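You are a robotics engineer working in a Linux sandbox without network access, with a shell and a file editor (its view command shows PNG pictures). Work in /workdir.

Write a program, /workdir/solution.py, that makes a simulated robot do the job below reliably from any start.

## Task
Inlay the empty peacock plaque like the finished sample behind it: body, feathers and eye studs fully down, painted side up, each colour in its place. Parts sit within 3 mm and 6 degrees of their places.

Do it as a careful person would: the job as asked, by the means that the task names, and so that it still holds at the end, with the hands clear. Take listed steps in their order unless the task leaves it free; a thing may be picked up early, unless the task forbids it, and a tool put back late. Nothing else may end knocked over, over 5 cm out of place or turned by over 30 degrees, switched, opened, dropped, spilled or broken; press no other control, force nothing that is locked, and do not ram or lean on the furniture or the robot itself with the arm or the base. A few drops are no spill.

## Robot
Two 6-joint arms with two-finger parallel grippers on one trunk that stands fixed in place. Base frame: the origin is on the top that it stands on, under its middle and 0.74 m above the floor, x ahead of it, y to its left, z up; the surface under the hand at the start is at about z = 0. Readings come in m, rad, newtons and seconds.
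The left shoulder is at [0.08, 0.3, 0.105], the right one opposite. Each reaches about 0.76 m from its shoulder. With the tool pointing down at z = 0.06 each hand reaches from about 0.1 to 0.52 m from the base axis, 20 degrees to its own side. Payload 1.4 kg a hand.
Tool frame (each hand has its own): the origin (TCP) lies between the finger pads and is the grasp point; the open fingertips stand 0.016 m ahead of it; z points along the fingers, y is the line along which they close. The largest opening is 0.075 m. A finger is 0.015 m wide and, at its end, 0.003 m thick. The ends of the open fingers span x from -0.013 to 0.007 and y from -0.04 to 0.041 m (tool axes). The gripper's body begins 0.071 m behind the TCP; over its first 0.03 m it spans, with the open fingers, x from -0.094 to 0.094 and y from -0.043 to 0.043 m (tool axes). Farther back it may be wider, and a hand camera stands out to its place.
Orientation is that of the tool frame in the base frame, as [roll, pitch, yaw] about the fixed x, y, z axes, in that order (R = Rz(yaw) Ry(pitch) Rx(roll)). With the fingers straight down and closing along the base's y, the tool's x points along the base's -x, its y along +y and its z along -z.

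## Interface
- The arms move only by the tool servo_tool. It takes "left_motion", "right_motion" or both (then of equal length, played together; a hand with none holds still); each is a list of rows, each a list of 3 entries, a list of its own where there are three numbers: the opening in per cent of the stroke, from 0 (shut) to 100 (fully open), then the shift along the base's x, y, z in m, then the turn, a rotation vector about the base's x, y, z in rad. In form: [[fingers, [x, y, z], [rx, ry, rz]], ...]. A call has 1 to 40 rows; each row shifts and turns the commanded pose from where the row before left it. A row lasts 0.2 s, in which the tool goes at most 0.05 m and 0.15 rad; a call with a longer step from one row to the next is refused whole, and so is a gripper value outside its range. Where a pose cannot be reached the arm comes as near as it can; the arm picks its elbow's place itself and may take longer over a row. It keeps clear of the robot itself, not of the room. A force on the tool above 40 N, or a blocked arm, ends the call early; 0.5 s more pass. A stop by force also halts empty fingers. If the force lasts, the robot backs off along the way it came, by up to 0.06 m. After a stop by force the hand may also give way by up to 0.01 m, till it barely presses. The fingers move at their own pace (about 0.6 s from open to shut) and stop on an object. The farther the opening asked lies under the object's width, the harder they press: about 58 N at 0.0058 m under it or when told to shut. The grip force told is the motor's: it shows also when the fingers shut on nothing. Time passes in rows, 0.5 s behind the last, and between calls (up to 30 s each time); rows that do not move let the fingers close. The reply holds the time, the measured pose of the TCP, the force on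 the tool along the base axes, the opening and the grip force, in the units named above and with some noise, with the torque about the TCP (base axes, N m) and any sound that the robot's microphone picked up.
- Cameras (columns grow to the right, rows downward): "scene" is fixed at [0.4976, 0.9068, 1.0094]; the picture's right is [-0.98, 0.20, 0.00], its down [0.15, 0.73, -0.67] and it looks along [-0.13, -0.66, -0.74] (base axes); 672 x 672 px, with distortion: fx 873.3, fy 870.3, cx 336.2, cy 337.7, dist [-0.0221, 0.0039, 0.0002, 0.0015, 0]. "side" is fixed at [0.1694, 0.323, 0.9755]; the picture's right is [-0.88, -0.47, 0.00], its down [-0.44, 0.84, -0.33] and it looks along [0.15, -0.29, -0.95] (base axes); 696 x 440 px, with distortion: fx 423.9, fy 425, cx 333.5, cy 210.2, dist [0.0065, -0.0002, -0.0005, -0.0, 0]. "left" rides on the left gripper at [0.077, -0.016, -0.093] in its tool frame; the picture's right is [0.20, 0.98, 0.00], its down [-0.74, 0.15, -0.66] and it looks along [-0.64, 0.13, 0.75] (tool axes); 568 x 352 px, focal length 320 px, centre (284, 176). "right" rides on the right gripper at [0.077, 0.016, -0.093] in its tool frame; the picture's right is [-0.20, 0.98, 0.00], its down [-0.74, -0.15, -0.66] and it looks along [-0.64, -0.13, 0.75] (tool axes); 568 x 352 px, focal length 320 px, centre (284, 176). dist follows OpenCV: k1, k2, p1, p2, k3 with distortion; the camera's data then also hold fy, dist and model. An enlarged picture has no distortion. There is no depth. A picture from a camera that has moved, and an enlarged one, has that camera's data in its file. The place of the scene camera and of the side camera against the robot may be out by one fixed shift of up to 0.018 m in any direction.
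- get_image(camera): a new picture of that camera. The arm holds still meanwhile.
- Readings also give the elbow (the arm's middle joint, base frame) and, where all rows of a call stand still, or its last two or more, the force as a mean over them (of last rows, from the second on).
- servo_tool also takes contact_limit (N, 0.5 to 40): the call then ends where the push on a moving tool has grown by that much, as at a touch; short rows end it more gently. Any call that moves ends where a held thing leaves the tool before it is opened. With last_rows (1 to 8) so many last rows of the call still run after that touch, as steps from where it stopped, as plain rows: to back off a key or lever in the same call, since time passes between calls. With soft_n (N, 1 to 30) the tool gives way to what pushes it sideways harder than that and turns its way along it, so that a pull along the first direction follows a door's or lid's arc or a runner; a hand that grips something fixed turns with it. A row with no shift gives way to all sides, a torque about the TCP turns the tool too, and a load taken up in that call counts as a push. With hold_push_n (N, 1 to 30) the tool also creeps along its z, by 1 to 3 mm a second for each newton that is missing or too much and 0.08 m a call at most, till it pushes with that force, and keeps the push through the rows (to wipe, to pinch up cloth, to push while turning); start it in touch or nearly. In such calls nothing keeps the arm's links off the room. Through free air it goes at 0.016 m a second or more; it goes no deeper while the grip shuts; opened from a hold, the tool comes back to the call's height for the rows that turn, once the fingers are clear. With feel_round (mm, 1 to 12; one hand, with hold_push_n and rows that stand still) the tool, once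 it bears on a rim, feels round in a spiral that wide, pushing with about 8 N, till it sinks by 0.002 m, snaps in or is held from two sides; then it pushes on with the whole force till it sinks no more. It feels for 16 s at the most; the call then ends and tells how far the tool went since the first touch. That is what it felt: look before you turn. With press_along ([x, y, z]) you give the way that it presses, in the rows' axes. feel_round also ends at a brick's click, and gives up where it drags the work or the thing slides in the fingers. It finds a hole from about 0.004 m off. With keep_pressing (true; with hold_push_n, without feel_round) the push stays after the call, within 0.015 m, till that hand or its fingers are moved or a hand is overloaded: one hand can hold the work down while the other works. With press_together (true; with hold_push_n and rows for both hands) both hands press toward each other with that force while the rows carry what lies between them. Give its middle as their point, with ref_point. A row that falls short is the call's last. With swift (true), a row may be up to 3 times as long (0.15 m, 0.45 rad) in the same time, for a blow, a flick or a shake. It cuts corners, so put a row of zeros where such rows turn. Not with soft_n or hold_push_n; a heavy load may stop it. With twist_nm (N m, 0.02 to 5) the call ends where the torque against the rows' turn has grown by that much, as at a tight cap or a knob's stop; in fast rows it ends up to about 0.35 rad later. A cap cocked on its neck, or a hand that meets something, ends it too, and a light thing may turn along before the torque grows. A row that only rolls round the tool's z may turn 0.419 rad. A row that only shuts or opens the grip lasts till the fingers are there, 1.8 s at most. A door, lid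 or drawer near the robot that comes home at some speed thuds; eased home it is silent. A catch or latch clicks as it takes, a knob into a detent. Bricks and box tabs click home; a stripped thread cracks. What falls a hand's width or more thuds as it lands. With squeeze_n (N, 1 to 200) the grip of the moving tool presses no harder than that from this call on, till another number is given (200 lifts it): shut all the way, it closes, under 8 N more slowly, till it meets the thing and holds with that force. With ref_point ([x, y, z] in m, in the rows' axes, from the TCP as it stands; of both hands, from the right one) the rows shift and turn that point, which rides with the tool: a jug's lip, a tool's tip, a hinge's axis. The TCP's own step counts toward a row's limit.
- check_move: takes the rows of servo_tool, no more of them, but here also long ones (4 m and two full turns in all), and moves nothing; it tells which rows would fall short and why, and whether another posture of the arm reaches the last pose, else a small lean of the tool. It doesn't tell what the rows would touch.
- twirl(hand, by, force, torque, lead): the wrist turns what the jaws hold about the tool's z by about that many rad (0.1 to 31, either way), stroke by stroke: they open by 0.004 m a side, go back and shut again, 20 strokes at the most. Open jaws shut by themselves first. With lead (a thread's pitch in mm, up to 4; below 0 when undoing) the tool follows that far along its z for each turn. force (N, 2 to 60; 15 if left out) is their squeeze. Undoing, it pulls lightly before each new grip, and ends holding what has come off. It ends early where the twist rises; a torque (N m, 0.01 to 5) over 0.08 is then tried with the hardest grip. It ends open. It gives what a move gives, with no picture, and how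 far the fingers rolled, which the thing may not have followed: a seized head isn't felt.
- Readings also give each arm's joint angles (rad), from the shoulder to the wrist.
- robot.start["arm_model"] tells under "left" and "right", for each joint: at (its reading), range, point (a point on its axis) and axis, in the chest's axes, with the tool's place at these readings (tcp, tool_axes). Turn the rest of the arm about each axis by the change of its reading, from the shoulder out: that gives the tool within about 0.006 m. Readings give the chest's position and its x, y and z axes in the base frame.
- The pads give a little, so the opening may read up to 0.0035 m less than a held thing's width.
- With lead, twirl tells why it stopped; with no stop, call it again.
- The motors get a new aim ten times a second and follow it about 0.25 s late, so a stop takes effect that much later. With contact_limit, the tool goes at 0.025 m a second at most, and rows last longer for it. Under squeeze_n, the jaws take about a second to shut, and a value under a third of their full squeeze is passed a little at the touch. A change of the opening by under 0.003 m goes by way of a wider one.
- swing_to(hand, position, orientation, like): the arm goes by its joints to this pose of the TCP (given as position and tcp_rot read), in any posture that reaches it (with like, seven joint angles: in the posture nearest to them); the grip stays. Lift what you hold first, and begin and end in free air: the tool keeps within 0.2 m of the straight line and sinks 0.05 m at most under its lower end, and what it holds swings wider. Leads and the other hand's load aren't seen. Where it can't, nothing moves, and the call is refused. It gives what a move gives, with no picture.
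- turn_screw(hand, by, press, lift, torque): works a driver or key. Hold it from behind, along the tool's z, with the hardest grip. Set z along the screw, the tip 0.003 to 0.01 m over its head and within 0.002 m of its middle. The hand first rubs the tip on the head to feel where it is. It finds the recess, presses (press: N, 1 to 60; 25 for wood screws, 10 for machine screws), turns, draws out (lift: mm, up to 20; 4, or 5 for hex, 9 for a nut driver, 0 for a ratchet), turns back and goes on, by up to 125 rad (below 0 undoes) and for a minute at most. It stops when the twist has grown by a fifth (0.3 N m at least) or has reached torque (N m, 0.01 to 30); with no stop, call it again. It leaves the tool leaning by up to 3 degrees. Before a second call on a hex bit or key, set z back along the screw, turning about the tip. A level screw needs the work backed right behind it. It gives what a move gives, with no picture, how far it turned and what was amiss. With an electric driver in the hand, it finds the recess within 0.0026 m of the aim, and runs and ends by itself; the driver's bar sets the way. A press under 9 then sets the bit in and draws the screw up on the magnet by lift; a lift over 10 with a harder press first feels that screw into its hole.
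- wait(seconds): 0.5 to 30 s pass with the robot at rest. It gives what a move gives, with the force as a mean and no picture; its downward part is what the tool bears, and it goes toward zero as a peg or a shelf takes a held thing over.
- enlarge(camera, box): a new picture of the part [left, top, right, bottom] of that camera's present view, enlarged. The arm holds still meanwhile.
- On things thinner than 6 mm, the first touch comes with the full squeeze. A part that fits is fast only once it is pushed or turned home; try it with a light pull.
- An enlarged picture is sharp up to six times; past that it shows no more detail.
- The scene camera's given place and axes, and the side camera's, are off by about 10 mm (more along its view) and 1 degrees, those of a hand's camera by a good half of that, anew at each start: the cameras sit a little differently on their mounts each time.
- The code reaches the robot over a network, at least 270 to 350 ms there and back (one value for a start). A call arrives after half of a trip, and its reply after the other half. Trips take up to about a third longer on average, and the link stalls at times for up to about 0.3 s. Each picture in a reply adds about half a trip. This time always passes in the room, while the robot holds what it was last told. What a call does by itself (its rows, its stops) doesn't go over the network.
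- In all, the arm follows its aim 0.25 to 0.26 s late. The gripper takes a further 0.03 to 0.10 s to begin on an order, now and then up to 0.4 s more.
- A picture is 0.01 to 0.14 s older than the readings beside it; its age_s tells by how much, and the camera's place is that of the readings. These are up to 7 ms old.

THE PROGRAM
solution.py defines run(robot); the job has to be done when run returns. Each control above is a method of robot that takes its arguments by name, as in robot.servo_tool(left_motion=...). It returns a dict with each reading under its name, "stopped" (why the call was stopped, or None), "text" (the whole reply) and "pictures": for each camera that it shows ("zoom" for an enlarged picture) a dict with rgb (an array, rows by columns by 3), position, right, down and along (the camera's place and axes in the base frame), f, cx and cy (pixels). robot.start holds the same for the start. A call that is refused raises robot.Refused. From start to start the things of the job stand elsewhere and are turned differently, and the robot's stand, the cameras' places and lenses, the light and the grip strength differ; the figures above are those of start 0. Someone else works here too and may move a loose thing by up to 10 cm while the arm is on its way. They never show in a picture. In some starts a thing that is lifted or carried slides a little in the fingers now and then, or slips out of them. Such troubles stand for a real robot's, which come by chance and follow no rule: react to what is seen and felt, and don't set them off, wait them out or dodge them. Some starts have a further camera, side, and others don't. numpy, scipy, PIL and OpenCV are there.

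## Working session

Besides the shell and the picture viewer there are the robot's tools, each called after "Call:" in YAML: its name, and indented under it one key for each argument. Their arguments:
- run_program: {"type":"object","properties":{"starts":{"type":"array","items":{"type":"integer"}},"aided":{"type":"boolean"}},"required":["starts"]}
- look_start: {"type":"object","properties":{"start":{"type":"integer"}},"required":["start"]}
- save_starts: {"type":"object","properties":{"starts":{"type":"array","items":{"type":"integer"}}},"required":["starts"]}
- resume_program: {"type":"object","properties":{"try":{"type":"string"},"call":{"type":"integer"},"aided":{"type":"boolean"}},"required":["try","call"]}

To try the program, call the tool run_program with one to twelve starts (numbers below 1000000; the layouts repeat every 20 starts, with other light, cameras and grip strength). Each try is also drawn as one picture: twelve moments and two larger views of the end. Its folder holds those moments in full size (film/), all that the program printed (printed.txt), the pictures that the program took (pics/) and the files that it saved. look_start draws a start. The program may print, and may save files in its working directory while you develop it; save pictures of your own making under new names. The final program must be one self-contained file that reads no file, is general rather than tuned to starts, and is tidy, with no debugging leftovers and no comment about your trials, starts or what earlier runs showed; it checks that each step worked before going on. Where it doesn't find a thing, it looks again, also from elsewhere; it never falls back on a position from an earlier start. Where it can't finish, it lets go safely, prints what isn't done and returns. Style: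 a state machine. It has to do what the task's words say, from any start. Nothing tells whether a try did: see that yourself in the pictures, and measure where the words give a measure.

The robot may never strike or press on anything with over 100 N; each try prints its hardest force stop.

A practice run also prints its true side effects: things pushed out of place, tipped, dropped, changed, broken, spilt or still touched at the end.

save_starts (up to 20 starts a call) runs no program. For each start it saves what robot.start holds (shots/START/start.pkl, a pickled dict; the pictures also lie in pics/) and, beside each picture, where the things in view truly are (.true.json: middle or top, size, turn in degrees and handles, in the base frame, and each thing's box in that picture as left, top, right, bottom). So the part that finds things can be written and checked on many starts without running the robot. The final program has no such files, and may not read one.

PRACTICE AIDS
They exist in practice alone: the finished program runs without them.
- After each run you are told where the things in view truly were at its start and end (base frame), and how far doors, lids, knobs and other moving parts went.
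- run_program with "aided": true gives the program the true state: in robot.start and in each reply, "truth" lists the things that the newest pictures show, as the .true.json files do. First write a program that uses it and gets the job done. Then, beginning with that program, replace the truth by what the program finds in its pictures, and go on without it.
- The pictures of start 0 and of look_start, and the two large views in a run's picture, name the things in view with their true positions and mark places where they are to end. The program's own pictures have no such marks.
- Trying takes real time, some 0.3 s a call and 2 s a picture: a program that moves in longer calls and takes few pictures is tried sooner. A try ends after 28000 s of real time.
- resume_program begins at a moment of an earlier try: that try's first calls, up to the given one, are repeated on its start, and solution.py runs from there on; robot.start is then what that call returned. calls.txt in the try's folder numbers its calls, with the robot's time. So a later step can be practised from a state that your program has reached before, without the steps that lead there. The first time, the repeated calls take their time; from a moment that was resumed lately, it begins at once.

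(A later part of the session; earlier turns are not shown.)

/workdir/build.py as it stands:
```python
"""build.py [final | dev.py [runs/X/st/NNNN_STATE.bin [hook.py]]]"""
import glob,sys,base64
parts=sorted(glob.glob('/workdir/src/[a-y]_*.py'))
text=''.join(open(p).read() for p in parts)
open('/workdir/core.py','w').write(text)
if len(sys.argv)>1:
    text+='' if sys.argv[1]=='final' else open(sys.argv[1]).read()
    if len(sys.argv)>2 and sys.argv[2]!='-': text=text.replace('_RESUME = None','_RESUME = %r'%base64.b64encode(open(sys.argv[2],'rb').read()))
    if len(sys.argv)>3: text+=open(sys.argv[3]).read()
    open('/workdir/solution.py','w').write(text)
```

```bash
cd /workdir && python3 build.py final && python3 unused.py; cp solution.py final_034.py; wc -l solution.py; diff <(cat final_030.py) <(cat solution.py) | head -150
```

```text
never loaded: [('survey', 1886), ('choose', 1923), ('examine', 1941), ('approach', 1952), ('drag', 1984), ('unhook', 1996), ('carry', 2032), ('set_down', 2041), ('align', 2063), ('insert', 2088), ('release', 2115), ('check', 2119), ('search', 2145), ('recover', 2160), ('abandon', 2185), ('inspect', 2203), ('finish', 2250), ('_', 557)]
hides {'margin', 'eye'}
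long lines []
[]
2262 solution.py
498c498,499
<     A wide search goes by the paint's border, a narrow one by the sharpest change of colour.
---
>     A wide search goes by the paint's border. A narrow one goes by the sharpest change of colour, but
>     for the outline favours that border, since the rim of a bright top can outdo the foot of its wall.
517a519
>     outer = (total[:, 2 * band:] - total[:, band:-band]) / band
519c521
<         strength, least = inner - (total[:, 2 * band:] - total[:, band:-band]) / band, 0.35
---
>         strength, least, favour = inner - outer, 0.35, 1
524c526
<         strength, least = norm(change, axis=-1), 0.012
---
>         strength, least, favour = norm(change, axis=-1), 0.012, (0.3 + inner) * (1.1 - outline[:, None] * outer)
526,527c528
<     favour = np.exp(-0.5 * (offsets / reach) ** 2) * (1 if reach > 4 else 0.3 + inner)
<     best = np.clip((strength * favour).argmax(1), 1, len(offsets) - 2)
---
>     best = np.clip((strength * favour * np.exp(-0.5 * (offsets / reach) ** 2)).argmax(1), 1, len(offsets) - 2)
1104c1105,1106
<         self.refused = []
---
>         self.refused = []           # postures that the arm could not take
>         self.failed = []            # postures from which a part did not end up down in its seat
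1392a1395,1399
> def repeats(postures, earlier):
>     """How many of the earlier postures each posture is much like."""
>     return sum(np.abs(np.nan_to_num(postures) - posture).max(-1) < 0.12 for posture in earlier)
> 
> 
1397,1399c1404
<     usable = slack > 0.05
<     for refused in arm.refused:
<         usable &= np.abs(np.nan_to_num(postures) - refused).max(-1) > 0.12
---
>     usable = (slack > 0.05) & (repeats(postures, arm.refused) == 0)
1408c1413,1414
<             + 2 * ramp(self_gap(arm, postures, opening), 14 * MM, 0) + 0.05 * np.abs(postures[:, 5]))
---
>             + 2 * ramp(self_gap(arm, postures, opening), 14 * MM, 0) + 0.05 * np.abs(postures[:, 5])
>             + 3 * repeats(postures, arm.failed))
1598a1605
>     missed: bool = False     # a part has been left on its rim before
2090a2098
>         settling = wiggle(34, 8 * MM) if self.seat.missed and self.part.shape is not STUD else wiggle(14, 3.5 * MM)
2094c2102
<                 arm.servo(arm.bearing(shift(0, 0, -height) @ arm.pose, OVERTRAVEL) + arm.detour(wiggle(14, 3.5 * MM)))
---
>                 arm.servo(arm.bearing(shift(0, 0, -height) @ arm.pose, OVERTRAVEL) + arm.detour(settling))
2130c2138,2139
<             part.askew = True
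---
>             self.arm.failed.append(self.arm.joints(self.transfer.goal @ self.transfer.grip))
>             part.askew = seat.missed = True
```

Call:
run_program:
  starts: [340,341,342,343,344,345,346,347,348,349]

```text
start 340: the program ran to its end; ended at 1248 s after 528 calls; force stops 0; side effects: none; picture: runs/034_start340/film.png
truly, at the start (base frame, m): peacock body middle [0.51, -0.184, 0.01], turned -79.0 degrees; tail feather middle [0.497, 0.356, 0.01], turned -11.0 degrees; eye stud middle [0.613, -0.164, 0.016], turned -127.0 degrees; tail feather middle [0.392, -0.159, 0.01], turned -10.0 degrees; eye stud middle [0.337, -0.28, 0.016], turned -71.0 degrees; tail feather middle [0.159, 0.248, 0.01], turned -153.0 degrees; eye stud middle [0.31, -0.166, 0.016], turned -117.0 degrees; tail feather middle [0.213, -0.195, 0.01], turned 154.0 degrees; eye stud middle [0.59, -0.249, 0.016], turned -97.0 degrees; tail feather middle [0.408, 0.341, 0.01], turned 17.0 degrees; eye stud middle [0.25, -0.289, 0.016], turned -54.0 degrees; tail feather middle [0.312, 0.387, 0.01], turned 25.0 degrees; eye stud middle [0.423, -0.345, 0.016], turned -126.0 degrees; lotus petal middle [0.293, 0.499, 0.053], turned -90.0 degrees; empty peacock plaque middle [0.364, 0.08, 0.02], turned -90.0 degrees; plaque jig middle [0.364, 0.08, 0.009], turned -90.0 degrees
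truly, at the end (base frame, m): peacock body middle [0.31, 0.08, 0.03], turned -90.0 degrees; tail feather middle [0.413, 0.053, 0.03], turned -106.0 degrees; eye stud middle [0.336, 0.191, 0.036], turned -30.0 degrees; tail feather middle [0.384, 0.156, 0.03], turned -43.0 degrees; eye stud middle [0.426, 0.049, 0.036], turned 95.0 degrees; tail feather middle [0.384, 0.006, 0.03], turned -138.0 degrees; eye stud middle [0.337, -0.031, 0.036], turned -108.0 degrees; tail feather middle [0.334, 0.179, 0.03], turned -10.0 degrees; eye stud middle [0.393, 0.166, 0.036], turned 10.0 degrees; tail feather middle [0.413, 0.108, 0.03], turned -74.0 degrees; eye stud middle [0.393, -0.003, 0.036], turned 96.0 degrees; tail feather middle [0.334, -0.019, 0.03], turned -170.0 degrees; eye stud middle [0.425, 0.111, 0.036], turned -62.0 degrees; lotus petal middle [0.293, 0.499, 0.053], turned -90.0 degrees; lotus petal middle [0.293, 0.575, 0.053], turned -90.0 degrees; lotus petal middle [0.413, 0.533, 0.053], turned -90.0 degrees
the green part is not where it was

start 341: the program ran to its end; ended at 1034 s after 430 calls; force stops 0; side effects: none; picture: runs/034_start341/film.png
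truly, at the start (base frame, m): peacock body middle [0.498, -0.06, 0.01], turned -117.0 degrees; tail feather middle [0.503, 0.425, 0.01], turned 50.0 degrees; eye stud middle [0.524, -0.154, 0.016], turned -69.0 degrees; tail feather middle [0.345, -0.088, 0.01], turned -154.0 degrees; eye stud middle [0.234, -0.13, 0.016], turned -62.0 degrees; tail feather middle [0.162, 0.443, 0.01], turned 8.0 degrees; eye stud middle [0.413, -0.106, 0.016], turned -91.0 degrees; tail feather middle [0.189, -0.039, 0.01], turned -162.0 degrees; eye stud middle [0.594, -0.165, 0.016], turned 41.0 degrees; tail feather middle [0.404, 0.441, 0.01], turned 0.0 degrees; eye stud middle [0.117, -0.163, 0.016], turned 0.0 degrees; tail feather middle [0.249, 0.458, 0.01], turned -9.0 degrees; eye stud middle [0.267, -0.078, 0.016], turned -103.0 degrees; empty peacock plaque middle [0.364, 0.18, 0.02], turned -90.0 degrees; plaque jig middle [0.364, 0.18, 0.009], turned -90.0 degrees; finished sample middle [0.586, 0.187, 0.121], turned -89.0 degrees
truly, at the end (base frame, m): peacock body middle [0.31, 0.179, 0.03], turned -90.0 degrees; tail feather middle [0.412, 0.151, 0.03], turned -106.0 degrees; eye stud middle [0.392, 0.095, 0.036], turned -41.0 degrees; tail feather middle [0.334, 0.08, 0.03], turned -170.0 degrees; eye stud middle [0.393, 0.264, 0.036], turned -118.0 degrees; tail feather middle [0.383, 0.105, 0.03], turned -139.0 degrees; eye stud middle [0.336, 0.068, 0.036], turned 131.0 degrees; tail feather middle [0.334, 0.279, 0.03], turned -10.0 degrees; eye stud middle [0.425, 0.148, 0.036], turned 101.0 degrees; tail feather middle [0.413, 0.206, 0.03], turned -75.0 degrees; eye stud middle [0.337, 0.291, 0.036], turned -23.0 degrees; tail feather middle [0.384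, 0.254, 0.03], turned -42.0 degrees; eye stud middle [0.425, 0.21, 0.036], turned 21.0 degrees; lotus petal middle [0.293, 0.599, 0.053], turned -90.0 degrees; lotus petal middle [0.293, 0.675, 0.053], turned -90.0 degrees; lotus petal middle [0.413, 0.633, 0.053], turned -90.0 degrees

start 342: the program ran to its end; ended at 1039 s after 449 calls; force stops 0; side effects: none; picture: runs/034_start342/film.png
truly, at the start (base frame, m): peacock body middle [0.549, -0.223, 0.01], turned -89.0 degrees; tail feather middle [0.542, 0.315, 0.01], turned 24.0 degrees; eye stud middle [0.464, -0.253, 0.016], turned -72.0 degrees; tail feather middle [0.378, -0.227, 0.01], turned 82.0 degrees; eye stud middle [0.265, -0.311, 0.016], turned -62.0 degrees; tail feather middle [0.145, 0.284, 0.01], turned 1.0 degrees; eye stud middle [0.361, -0.286, 0.016], turned -107.0 degrees; tail feather middle [0.137, -0.139, 0.01], turned -31.0 degrees; eye stud middle [0.471, -0.373, 0.016], turned -91.0 degrees; tail feather middle [0.441, 0.301, 0.01], turned -174.0 degrees; eye stud middle [0.208, -0.335, 0.016], turned -59.0 degrees; tail feather middle [0.284, 0.274, 0.01], turned -9.0 degrees; eye stud middle [0.429, -0.303, 0.016], turned 132.0 degrees; lotus petal middle [0.293, 0.449, 0.053], turned -90.0 degrees; lotus petal middle [0.413, 0.483, 0.053], turned -90.0 degrees; petal rack middle [0.347, 0.525, 0.014], turned -90.0 degrees
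truly, at the end (base frame, m): peacock body middle [0.311, 0.03, 0.03], turned -90.0 degrees; tail feather middle [0.335, 0.13, 0.03], turned -10.0 degrees; eye stud middle [0.392, -0.051, 0.036], turned 167.0 degrees; tail feather middle [0.334, -0.068, 0.03], turned -170.0 degrees; eye stud middle [0.392, 0.115, 0.036], turned 65.0 degrees; tail feather middle [0.414, 0.059, 0.03], turned -73.0 degrees; eye stud middle [0.426, 0.063, 0.036], turned -120.0 degrees; tail feather middle [0.413, 0.004, 0.03], turned -106.0 degrees; eye stud middle [0.426, 0.0, 0.036], turned 122.0 degrees; tail feather middle [0.384, -0.043, 0.03], turned -138.0 degrees; eye stud middle [0.336, 0.143, 0.036], turned 100.0 degrees; tail feather middle [0.384, 0.106, 0.03], turned -42.0 degrees; eye stud middle [0.336, -0.08, 0.036], turned 170.0 degrees; lotus petal middle [0.293, 0.449, 0.053], turned -90.0 degrees; lotus petal middle [0.293, 0.525, 0.053], turned -90.0 degrees; lotus petal middle [0.413, 0.483, 0.053], turned -90.0 degrees

start 343: the program ran to its end; ended at 1031 s after 447 calls; force stops 0; side effects: none; picture: runs/034_start343/film.png
truly, at the start (base frame, m): peacock body middle [0.607, -0.113, 0.01], turned -86.0 degrees; tail feather middle [0.514, 0.367, 0.01], turned -21.0 degrees; eye stud middle [0.442, -0.145, 0.016], turned -51.0 degrees; tail feather middle [0.34, -0.202, 0.01], turned -163.0 degrees; eye stud middle [0.465, -0.241, 0.016], turned 29.0 degrees; tail feather middle [0.226, 0.329, 0.01], turned -146.0 degrees; eye stud middle [0.522, -0.172, 0.016], turned -61.0 degrees; tail feather middle [0.16, -0.075, 0.01], turned -109.0 degrees; eye stud middle [0.526, -0.24, 0.016], turned -74.0 degrees; tail feather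 middle [0.418, 0.357, 0.01], turned 11.0 degrees; eye stud middle [0.269, -0.305, 0.016], turned -121.0 degrees; tail feather middle [0.321, 0.371, 0.01], turned -21.0 degrees; eye stud middle [0.43, -0.285, 0.016], turned -68.0 degrees; lotus petal middle [0.293, 0.499, 0.053], turned -90.0 degrees; empty peacock plaque middle [0.364, 0.08, 0.02], turned -90.0 degrees; plaque jig middle [0.364, 0.08, 0.009], turned -90.0 degrees
truly, at the end (base frame, m): peacock body middle [0.31, 0.08, 0.03], turned -90.0 degrees; tail feather middle [0.413, 0.053, 0.03], turned -106.0 degrees; eye stud middle [0.336, 0.191, 0.036], turned 55.0 degrees; tail feather middle [0.335, -0.019, 0.03], turned -170.0 degrees; eye stud middle [0.392, 0.164, 0.036], turned 149.0 degrees; tail feather middle [0.414, 0.108, 0.03], turned -74.0 degrees; eye stud middle [0.337, -0.031, 0.036], turned 69.0 degrees; tail feather middle [0.334, 0.179, 0.03], turned -10.0 degrees; eye stud middle [0.426, 0.05, 0.036], turned 177.0 degrees; tail feather middle [0.385, 0.007, 0.03], turned -138.0 degrees; eye stud middle [0.392, -0.003, 0.036], turned 170.0 degrees; tail feather middle [0.384, 0.156, 0.03], turned -42.0 degrees; eye stud middle [0.426, 0.112, 0.036], turned 153.0 degrees; lotus petal middle [0.293, 0.499, 0.053], turned -90.0 degrees; lotus petal middle [0.293, 0.575, 0.053], turned -90.0 degrees; lotus petal middle [0.413, 0.533, 0.053], turned -90.0 degrees

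start 344: the program ran to its end; ended at 1225 s after 521 calls; force stops 0; side effects: none; picture: runs/034_start344/film.png
truly, at the start (base frame, m): peacock body middle [0.425, -0.066, 0.01], turned 37.0 degrees; tail feather middle [0.47, 0.491, 0.01], turned -1.0 degrees; eye stud middle [0.575, -0.034, 0.016], turned -62.0 degrees; tail feather middle [0.338, -0.106, 0.01], turned -179.0 degrees; eye stud middle [0.319, -0.203, 0.016], turned -135.0 degrees; tail feather middle [0.147, 0.457, 0.01], turned 78.0 degrees; eye stud middle [0.505, -0.111, 0.016], turned -81.0 degrees; tail feather middle [0.183, -0.074, 0.01], turned -160.0 degrees; eye stud middle [0.351, -0.257, 0.016], turned -102.0 degrees; tail feather middle [0.395, 0.435, 0.01], turned -1.0 degrees; eye stud middle [0.263, -0.152, 0.016], turned -84.0 degrees; tail feather middle [0.276, 0.415, 0.01], turned -37.0 degrees; eye stud middle [0.451, -0.164, 0.016], turned 46.0 degrees; empty peacock plaque middle [0.364, 0.18, 0.02], turned -90.0 degrees; plaque jig middle [0.364, 0.18, 0.009], turned -90.0 degrees; finished sample middle [0.637, 0.232, 0.121], turned -91.0 degrees
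truly, at the end (base frame, m): peacock body middle [0.311, 0.181, 0.03], turned -90.0 degrees; tail feather middle [0.414, 0.153, 0.03], turned -106.0 degrees; eye stud middle [0.393, 0.097, 0.036], turned -3.0 degrees; tail feather middle [0.384, 0.257, 0.03], turned -42.0 degrees; eye stud middle [0.393, 0.266, 0.036], turned -27.0 degrees; tail feather middle [0.385, 0.106, 0.03], turned -137.0 degrees; eye stud middle [0.338, 0.071, 0.036], turned -55.0 degrees; tail feather middle [0.334, 0.279, 0.03], turned -10.0 degrees; eye stud middle [0.426, 0.149, 0.036], turned 1.0 degrees; tail feather middle [0.413, 0.209, 0.03], turned -74.0 degrees; eye stud middle [0.335, 0.292, 0.036], turned -121.0 degrees; tail feather middle [0.335, 0.082, 0.03], turned -169.0 degrees; eye stud middle [0.425, 0.212, 0.036], turned -145.0 degrees; lotus petal middle [0.293, 0.599, 0.053], turned -90.0 degrees; lotus petal middle [0.293, 0.675, 0.053], turned -90.0 degrees; lotus petal middle [0.413, 0.633, 0.053], turned -90.0 degrees
grip: the part is not between the fingers

start 345: the program ran to its end; ended at 1163 s after 480 calls; force stops 0; side effects: none; picture: runs/034_start345/film.png
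truly, at the start (base frame, m): peacock body middle [0.419, -0.12, 0.01], turned -91.0 degrees; tail feather middle [0.555, 0.402, 0.01], turned -14.0 degrees; eye stud middle [0.527, -0.186, 0.016], turned -89.0 degrees; tail feather middle [0.326, -0.137, 0.01], turned -177.0 degrees; eye stud middle [0.299, -0.288, 0.016], turned -115.0 degrees; tail feather middle [0.165, 0.397, 0.01], turned -17.0 degrees; eye stud middle [0.488, -0.17, 0.016], turned -87.0 degrees; tail feather middle [0.159, -0.002, 0.01], turned -172.0 degrees; eye stud middle [0.587, -0.196, 0.016], turned 83.0 degrees; tail feather middle [0.478, 0.396, 0.01], turned 16.0 degrees; eye stud middle [0.365, -0.246, 0.016], turned -153.0 degrees; tail feather middle [0.291, 0.364, 0.01], turned 3.0 degrees; eye stud middle [0.458, -0.268, 0.016], turned -96.0 degrees; empty peacock plaque middle [0.364, 0.13, 0.02], turned -90.0 degrees; plaque jig middle [0.364, 0.13, 0.009], turned -90.0 degrees; finished sample middle [0.629, 0.152, 0.121], turned -83.0 degrees
truly, at the end (base frame, m): peacock body middle [0.31, 0.131, 0.03], turned -90.0 degrees; tail feather middle [0.412, 0.103, 0.03], turned -107.0 degrees; eye stud middle [0.335, 0.243, 0.036], turned 124.0 degrees; tail feather middle [0.333, 0.031, 0.03], turned -170.0 degrees; eye stud middle [0.391, 0.214, 0.036], turned 9.0 degrees; tail feather middle [0.413, 0.159, 0.03], turned -74.0 degrees; eye stud middle [0.336, 0.019, 0.036], turned 180.0 degrees; tail feather middle [0.334, 0.23, 0.03], turned -10.0 degrees; eye stud middle [0.424, 0.1, 0.036], turned 113.0 degrees; tail feather middle [0.383, 0.056, 0.03], turned -138.0 degrees; eye stud middle [0.391, 0.047, 0.036], turned 129.0 degrees; eye stud middle [0.425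, 0.163, 0.036], turned 10.0 degrees; lotus petal middle [0.293, 0.549, 0.053], turned -90.0 degrees; lotus petal middle [0.293, 0.625, 0.053], turned -90.0 degrees; lotus petal middle [0.413, 0.583, 0.053], turned -90.0 degrees; petal rack middle [0.347, 0.625, 0.014], turned -90.0 degrees

start 346: the program ran to its end; ended at 1010 s after 443 calls; force stops 0; side effects: none; picture: runs/034_start346/film.png
truly, at the start (base frame, m): peacock body middle [0.623, -0.134, 0.01], turned 154.0 degrees; tail feather middle [0.496, 0.336, 0.01], turned 16.0 degrees; eye stud middle [0.517, -0.267, 0.016], turned -100.0 degrees; tail feather middle [0.464, -0.216, 0.01], turned 172.0 degrees; eye stud middle [0.356, -0.367, 0.016], turned -116.0 degrees; tail feather middle [0.226, 0.288, 0.01], turned -4.0 degrees; eye stud middle [0.408, -0.206, 0.016], turned -114.0 degrees; tail feather middle [0.328, -0.22, 0.01], turned -146.0 degrees; eye stud middle [0.515, -0.365, 0.016], turned 11.0 degrees; tail feather middle [0.42, 0.313, 0.01], turned 0.0 degrees; eye stud middle [0.225, -0.294, 0.016], turned -98.0 degrees; tail feather middle [0.349, 0.301, 0.01], turned 5.0 degrees; eye stud middle [0.292, -0.34, 0.016], turned -65.0 degrees; lotus petal middle [0.293, 0.449, 0.053], turned -90.0 degrees; lotus petal middle [0.413, 0.483, 0.053], turned -90.0 degrees; petal rack middle [0.347, 0.525, 0.014], turned -90.0 degrees
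truly, at the end (base frame, m): peacock body middle [0.31, 0.03, 0.03], turned -90.0 degrees; tail feather middle [0.334, 0.128, 0.03], turned -10.0 degrees; eye stud middle [0.391, -0.054, 0.036], turned -43.0 degrees; tail feather middle [0.334, -0.069, 0.03], turned -170.0 degrees; eye stud middle [0.425, -0.002, 0.036], turned 42.0 degrees; tail feather middle [0.413, 0.057, 0.03], turned -74.0 degrees; eye stud middle [0.335, -0.082, 0.036], turned -88.0 degrees; tail feather middle [0.413, 0.002, 0.03], turned -106.0 degrees; eye stud middle [0.391, 0.114, 0.036], turned 87.0 degrees; tail feather middle [0.383, -0.045, 0.03], turned -138.0 degrees; eye stud middle [0.336, 0.14, 0.036], turned -156.0 degrees; tail feather middle [0.383, 0.104, 0.03], turned -42.0 degrees; eye stud middle [0.425, 0.061, 0.036], turned -127.0 degrees; lotus petal middle [0.293, 0.449, 0.053], turned -90.0 degrees; lotus petal middle [0.293, 0.525, 0.053], turned -90.0 degrees; lotus petal middle [0.293, 0.601, 0.053], turned -90.0 degrees
the blue part is not where it was

start 347: the program ran to its end; ended at 1096 s after 461 calls; force stops 0; side effects: none; picture: runs/034_start347/film.png
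truly, at the start (base frame, m): peacock body middle [0.561, -0.167, 0.01], turned -143.0 degrees; tail feather middle [0.481, 0.304, 0.01], turned 25.0 degrees; eye stud middle [0.47, -0.293, 0.016], turned -65.0 degrees; tail feather middle [0.399, -0.214, 0.01], turned 169.0 degrees; eye stud middle [0.371, -0.352, 0.016], turned 78.0 degrees; tail feather middle [0.228, 0.308, 0.01], turned 11.0 degrees; eye stud middle [0.313, -0.225, 0.016], turned -128.0 degrees; tail feather middle [0.163, -0.117, 0.01], turned 174.0 degrees; eye stud middle [0.485, -0.343, 0.016], turned -120.0 degrees; tail feather middle [0.402, 0.274, 0.01], turned 0.0 degrees; eye stud middle [0.15, -0.303, 0.016], turned -55.0 degrees; tail feather middle [0.338, 0.342, 0.01], turned -6.0 degrees; eye stud middle [0.548, -0.258, 0.016], turned -170.0 degrees; lotus petal middle [0.293, 0.449, 0.053], turned -90.0 degrees; lotus petal middle [0.413, 0.483, 0.053], turned -90.0 degrees; petal rack middle [0.347, 0.525, 0.014], turned -90.0 degrees
truly, at the end (base frame, m): peacock body middle [0.311, 0.03, 0.03], turned -90.0 degrees; tail feather middle [0.336, 0.129, 0.03], turned -10.0 degrees; eye stud middle [0.339, 0.141, 0.036], turned 3.0 degrees; tail feather middle [0.334, -0.068, 0.03], turned -171.0 degrees; eye stud middle [0.426, -0.001, 0.036], turned -116.0 degrees; tail feather middle [0.414, 0.058, 0.03], turned -74.0 degrees; eye stud middle [0.336, -0.081, 0.036], turned -102.0 degrees; tail feather middle [0.414, 0.002, 0.03], turned -107.0 degrees; eye stud middle [0.394, 0.115, 0.036], turned -27.0 degrees; tail feather middle [0.384, -0.045, 0.03], turned -138.0 degrees; eye stud middle [0.392, -0.055, 0.036], turned 121.0 degrees; tail feather middle [0.385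, 0.105, 0.03], turned -43.0 degrees; eye stud middle [0.426, 0.062, 0.036], turned -107.0 degrees; lotus petal middle [0.293, 0.449, 0.053], turned -90.0 degrees; lotus petal middle [0.293, 0.525, 0.053], turned -90.0 degrees; lotus petal middle [0.413, 0.483, 0.053], turned -90.0 degrees
the orange part is not where it was
grip: the right arm fell short of a pose
the orange part is not where it was
the yellow part is not where it was

start 348: the program ran to its end; ended at 977 s after 415 calls; force stops 0; side effects: none; picture: runs/034_start348/film.png
truly, at the start (base frame, m): peacock body middle [0.43, -0.176, 0.01], turned -130.0 degrees; tail feather middle [0.57, 0.344, 0.01], turned 20.0 degrees; eye stud middle [0.522, -0.138, 0.016], turned -22.0 degrees; tail feather middle [0.343, -0.194, 0.01], turned 179.0 degrees; eye stud middle [0.459, -0.26, 0.016], turned -99.0 degrees; tail feather middle [0.205, 0.317, 0.01], turned 22.0 degrees; eye stud middle [0.325, -0.272, 0.016], turned -118.0 degrees; tail feather middle [0.273, -0.187, 0.01], turned 173.0 degrees; eye stud middle [0.549, -0.296, 0.016], turned -125.0 degrees; tail feather middle [0.423, 0.381, 0.01], turned 29.0 degrees; eye stud middle [0.166, -0.196, 0.016], turned -110.0 degrees; tail feather middle [0.312, 0.327, 0.01], turned -8.0 degrees; eye stud middle [0.363, -0.339, 0.016], turned -110.0 degrees; lotus petal middle [0.293, 0.499, 0.053], turned -90.0 degrees; empty peacock plaque middle [0.364, 0.08, 0.02], turned -90.0 degrees; lotus petal middle [0.413, 0.533, 0.053], turned -90.0 degrees
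truly, at the end (base frame, m): peacock body middle [0.311, 0.081, 0.03], turned -89.0 degrees; tail feather middle [0.334, 0.18, 0.03], turned -10.0 degrees; eye stud middle [0.393, -0.002, 0.036], turned 9.0 degrees; tail feather middle [0.335, -0.018, 0.03], turned -170.0 degrees; eye stud middle [0.426, 0.049, 0.036], turned 127.0 degrees; tail feather middle [0.413, 0.109, 0.03], turned -74.0 degrees; eye stud middle [0.424, 0.112, 0.036], turned -49.0 degrees; tail feather middle [0.414, 0.053, 0.03], turned -106.0 degrees; eye stud middle [0.393, 0.165, 0.036], turned 102.0 degrees; tail feather middle [0.384, 0.007, 0.03], turned -138.0 degrees; eye stud middle [0.336, 0.193, 0.036], turned -120.0 degrees; tail feather middle [0.384, 0.156, 0.03], turned -43.0 degrees; eye stud middle [0.337, -0.03, 0.036], turned -68.0 degrees; lotus petal middle [0.293, 0.499, 0.053], turned -90.0 degrees; lotus petal middle [0.293, 0.575, 0.053], turned -90.0 degrees; lotus petal middle [0.413, 0.533, 0.053], turned -90.0 degrees

start 349: the program ran to its end; ended at 1043 s after 436 calls; force stops 0; side effects: none; picture: runs/034_start349/film.png
truly, at the start (base frame, m): peacock body middle [0.511, -0.136, 0.01], turned -78.0 degrees; tail feather middle [0.494, 0.411, 0.01], turned 18.0 degrees; eye stud middle [0.536, -0.07, 0.016], turned -80.0 degrees; tail feather middle [0.355, -0.12, 0.01], turned -138.0 degrees; eye stud middle [0.267, -0.15, 0.016], turned -93.0 degrees; tail feather middle [0.184, 0.334, 0.01], turned 25.0 degrees; eye stud middle [0.335, -0.236, 0.016], turned -64.0 degrees; tail feather middle [0.126, -0.036, 0.01], turned 146.0 degrees; eye stud middle [0.513, -0.292, 0.016], turned 61.0 degrees; tail feather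 middle [0.394, 0.416, 0.01], turned -3.0 degrees; eye stud middle [0.141, -0.174, 0.016], turned -101.0 degrees; tail feather middle [0.313, 0.405, 0.01], turned 6.0 degrees; eye stud middle [0.439, -0.281, 0.016], turned 26.0 degrees; empty peacock plaque middle [0.364, 0.13, 0.02], turned -90.0 degrees; plaque jig middle [0.364, 0.13, 0.009], turned -90.0 degrees; finished sample middle [0.637, 0.244, 0.121], turned -91.0 degrees
truly, at the end (base frame, m): peacock body middle [0.311, 0.131, 0.03], turned -90.0 degrees; tail feather middle [0.334, 0.23, 0.03], turned -11.0 degrees; eye stud middle [0.391, 0.047, 0.036], turned -54.0 degrees; tail feather middle [0.384, 0.205, 0.03], turned -42.0 degrees; eye stud middle [0.392, 0.214, 0.036], turned 150.0 degrees; tail feather middle [0.383, 0.056, 0.03], turned -139.0 degrees; eye stud middle [0.336, 0.02, 0.036], turned -100.0 degrees; tail feather middle [0.413, 0.104, 0.03], turned -106.0 degrees; eye stud middle [0.424, 0.1, 0.036], turned 151.0 degrees; tail feather middle [0.413, 0.158, 0.03], turned -74.0 degrees; eye stud middle [0.337, 0.241, 0.036], turned -143.0 degrees; tail feather middle [0.334, 0.032, 0.03], turned -170.0 degrees; eye stud middle [0.425, 0.161, 0.036], turned 132.0 degrees; lotus petal middle [0.293, 0.549, 0.053], turned -90.0 degrees; lotus petal middle [0.293, 0.625, 0.053], turned -90.0 degrees; lotus petal middle [0.413, 0.583, 0.053], turned -90.0 degrees
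```

```bash
cd /workdir && cmp solution.py final_034.py && cat ends.py && for s in 340 341 342 343 344 345 346 347 348 349; do echo "== $s"; cat runs/034_start$s/printed.txt; done; ls runs/034_start340 runs/034_start340/film | head -40
```

```text
"""ends.py NAME RUNGLOB... : end frame crop + last hand pictures"""
import sys,glob,os
from PIL import Image,ImageDraw
name=sys.argv[1]
runs=[r for g in sys.argv[2:] for r in sorted(glob.glob('runs/'+g))]
W,H=426,264
sheet=Image.new('RGB',(3*W+0,H*len(runs)))
for i,r in enumerate(runs):
    f=sorted(glob.glob(r+'/film/11_*'))[0]
    im=Image.open(f).convert('RGB').crop((225,90,405,250)).resize((int(H*180/160),H),Image.LANCZOS)
    sheet.paste(im,(0,i*H))
    pics=sorted((p for p in glob.glob(r+'/pics/*.png') if 'zoom' not in p),key=lambda p:int(os.path.basename(p).split('_')[0]))
    for j,p in enumerate(pics[-2:]):
        sheet.paste(Image.open(p).convert('RGB').resize((W,H),Image.LANCZOS),((j+1)*W,i*H))
    ImageDraw.Draw(sheet).text((305,i*H+4),r[5:],fill='yellow')
sheet.save('viz/'+name+'.png')
== 340
the green part is not where it was
== 341
== 342
== 343
== 344
grip: the part is not between the fingers
== 345
== 346
the blue part is not where it was
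== 347
the orange part is not where it was
grip: the right arm fell short of a pose
the orange part is not where it was
the yellow part is not where it was
== 348
== 349
runs/034_start340:
calls.txt
film
film.png
pics
printed.txt
solution.py

runs/034_start340/film:
00_0s.png
01_47s.png
02_97s.png
03_144s.png
04_209s.png
05_295s.png
06_422s.png
07_586s.png
08_803s.png
09_946s.png
10_1105s.png
11_1248s.png
```

```bash
cd /workdir && python3 ends.py f34a '034_start34[0-4]' && python3 ends.py f34b '034_start34[5-9]' && ls -la viz/f34*
```

```text
-rw-r--r-- 1 agent agent 2123893 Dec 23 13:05 viz/f34a.png
-rw-r--r-- 1 agent agent 2109574 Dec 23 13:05 viz/f34b.png
```

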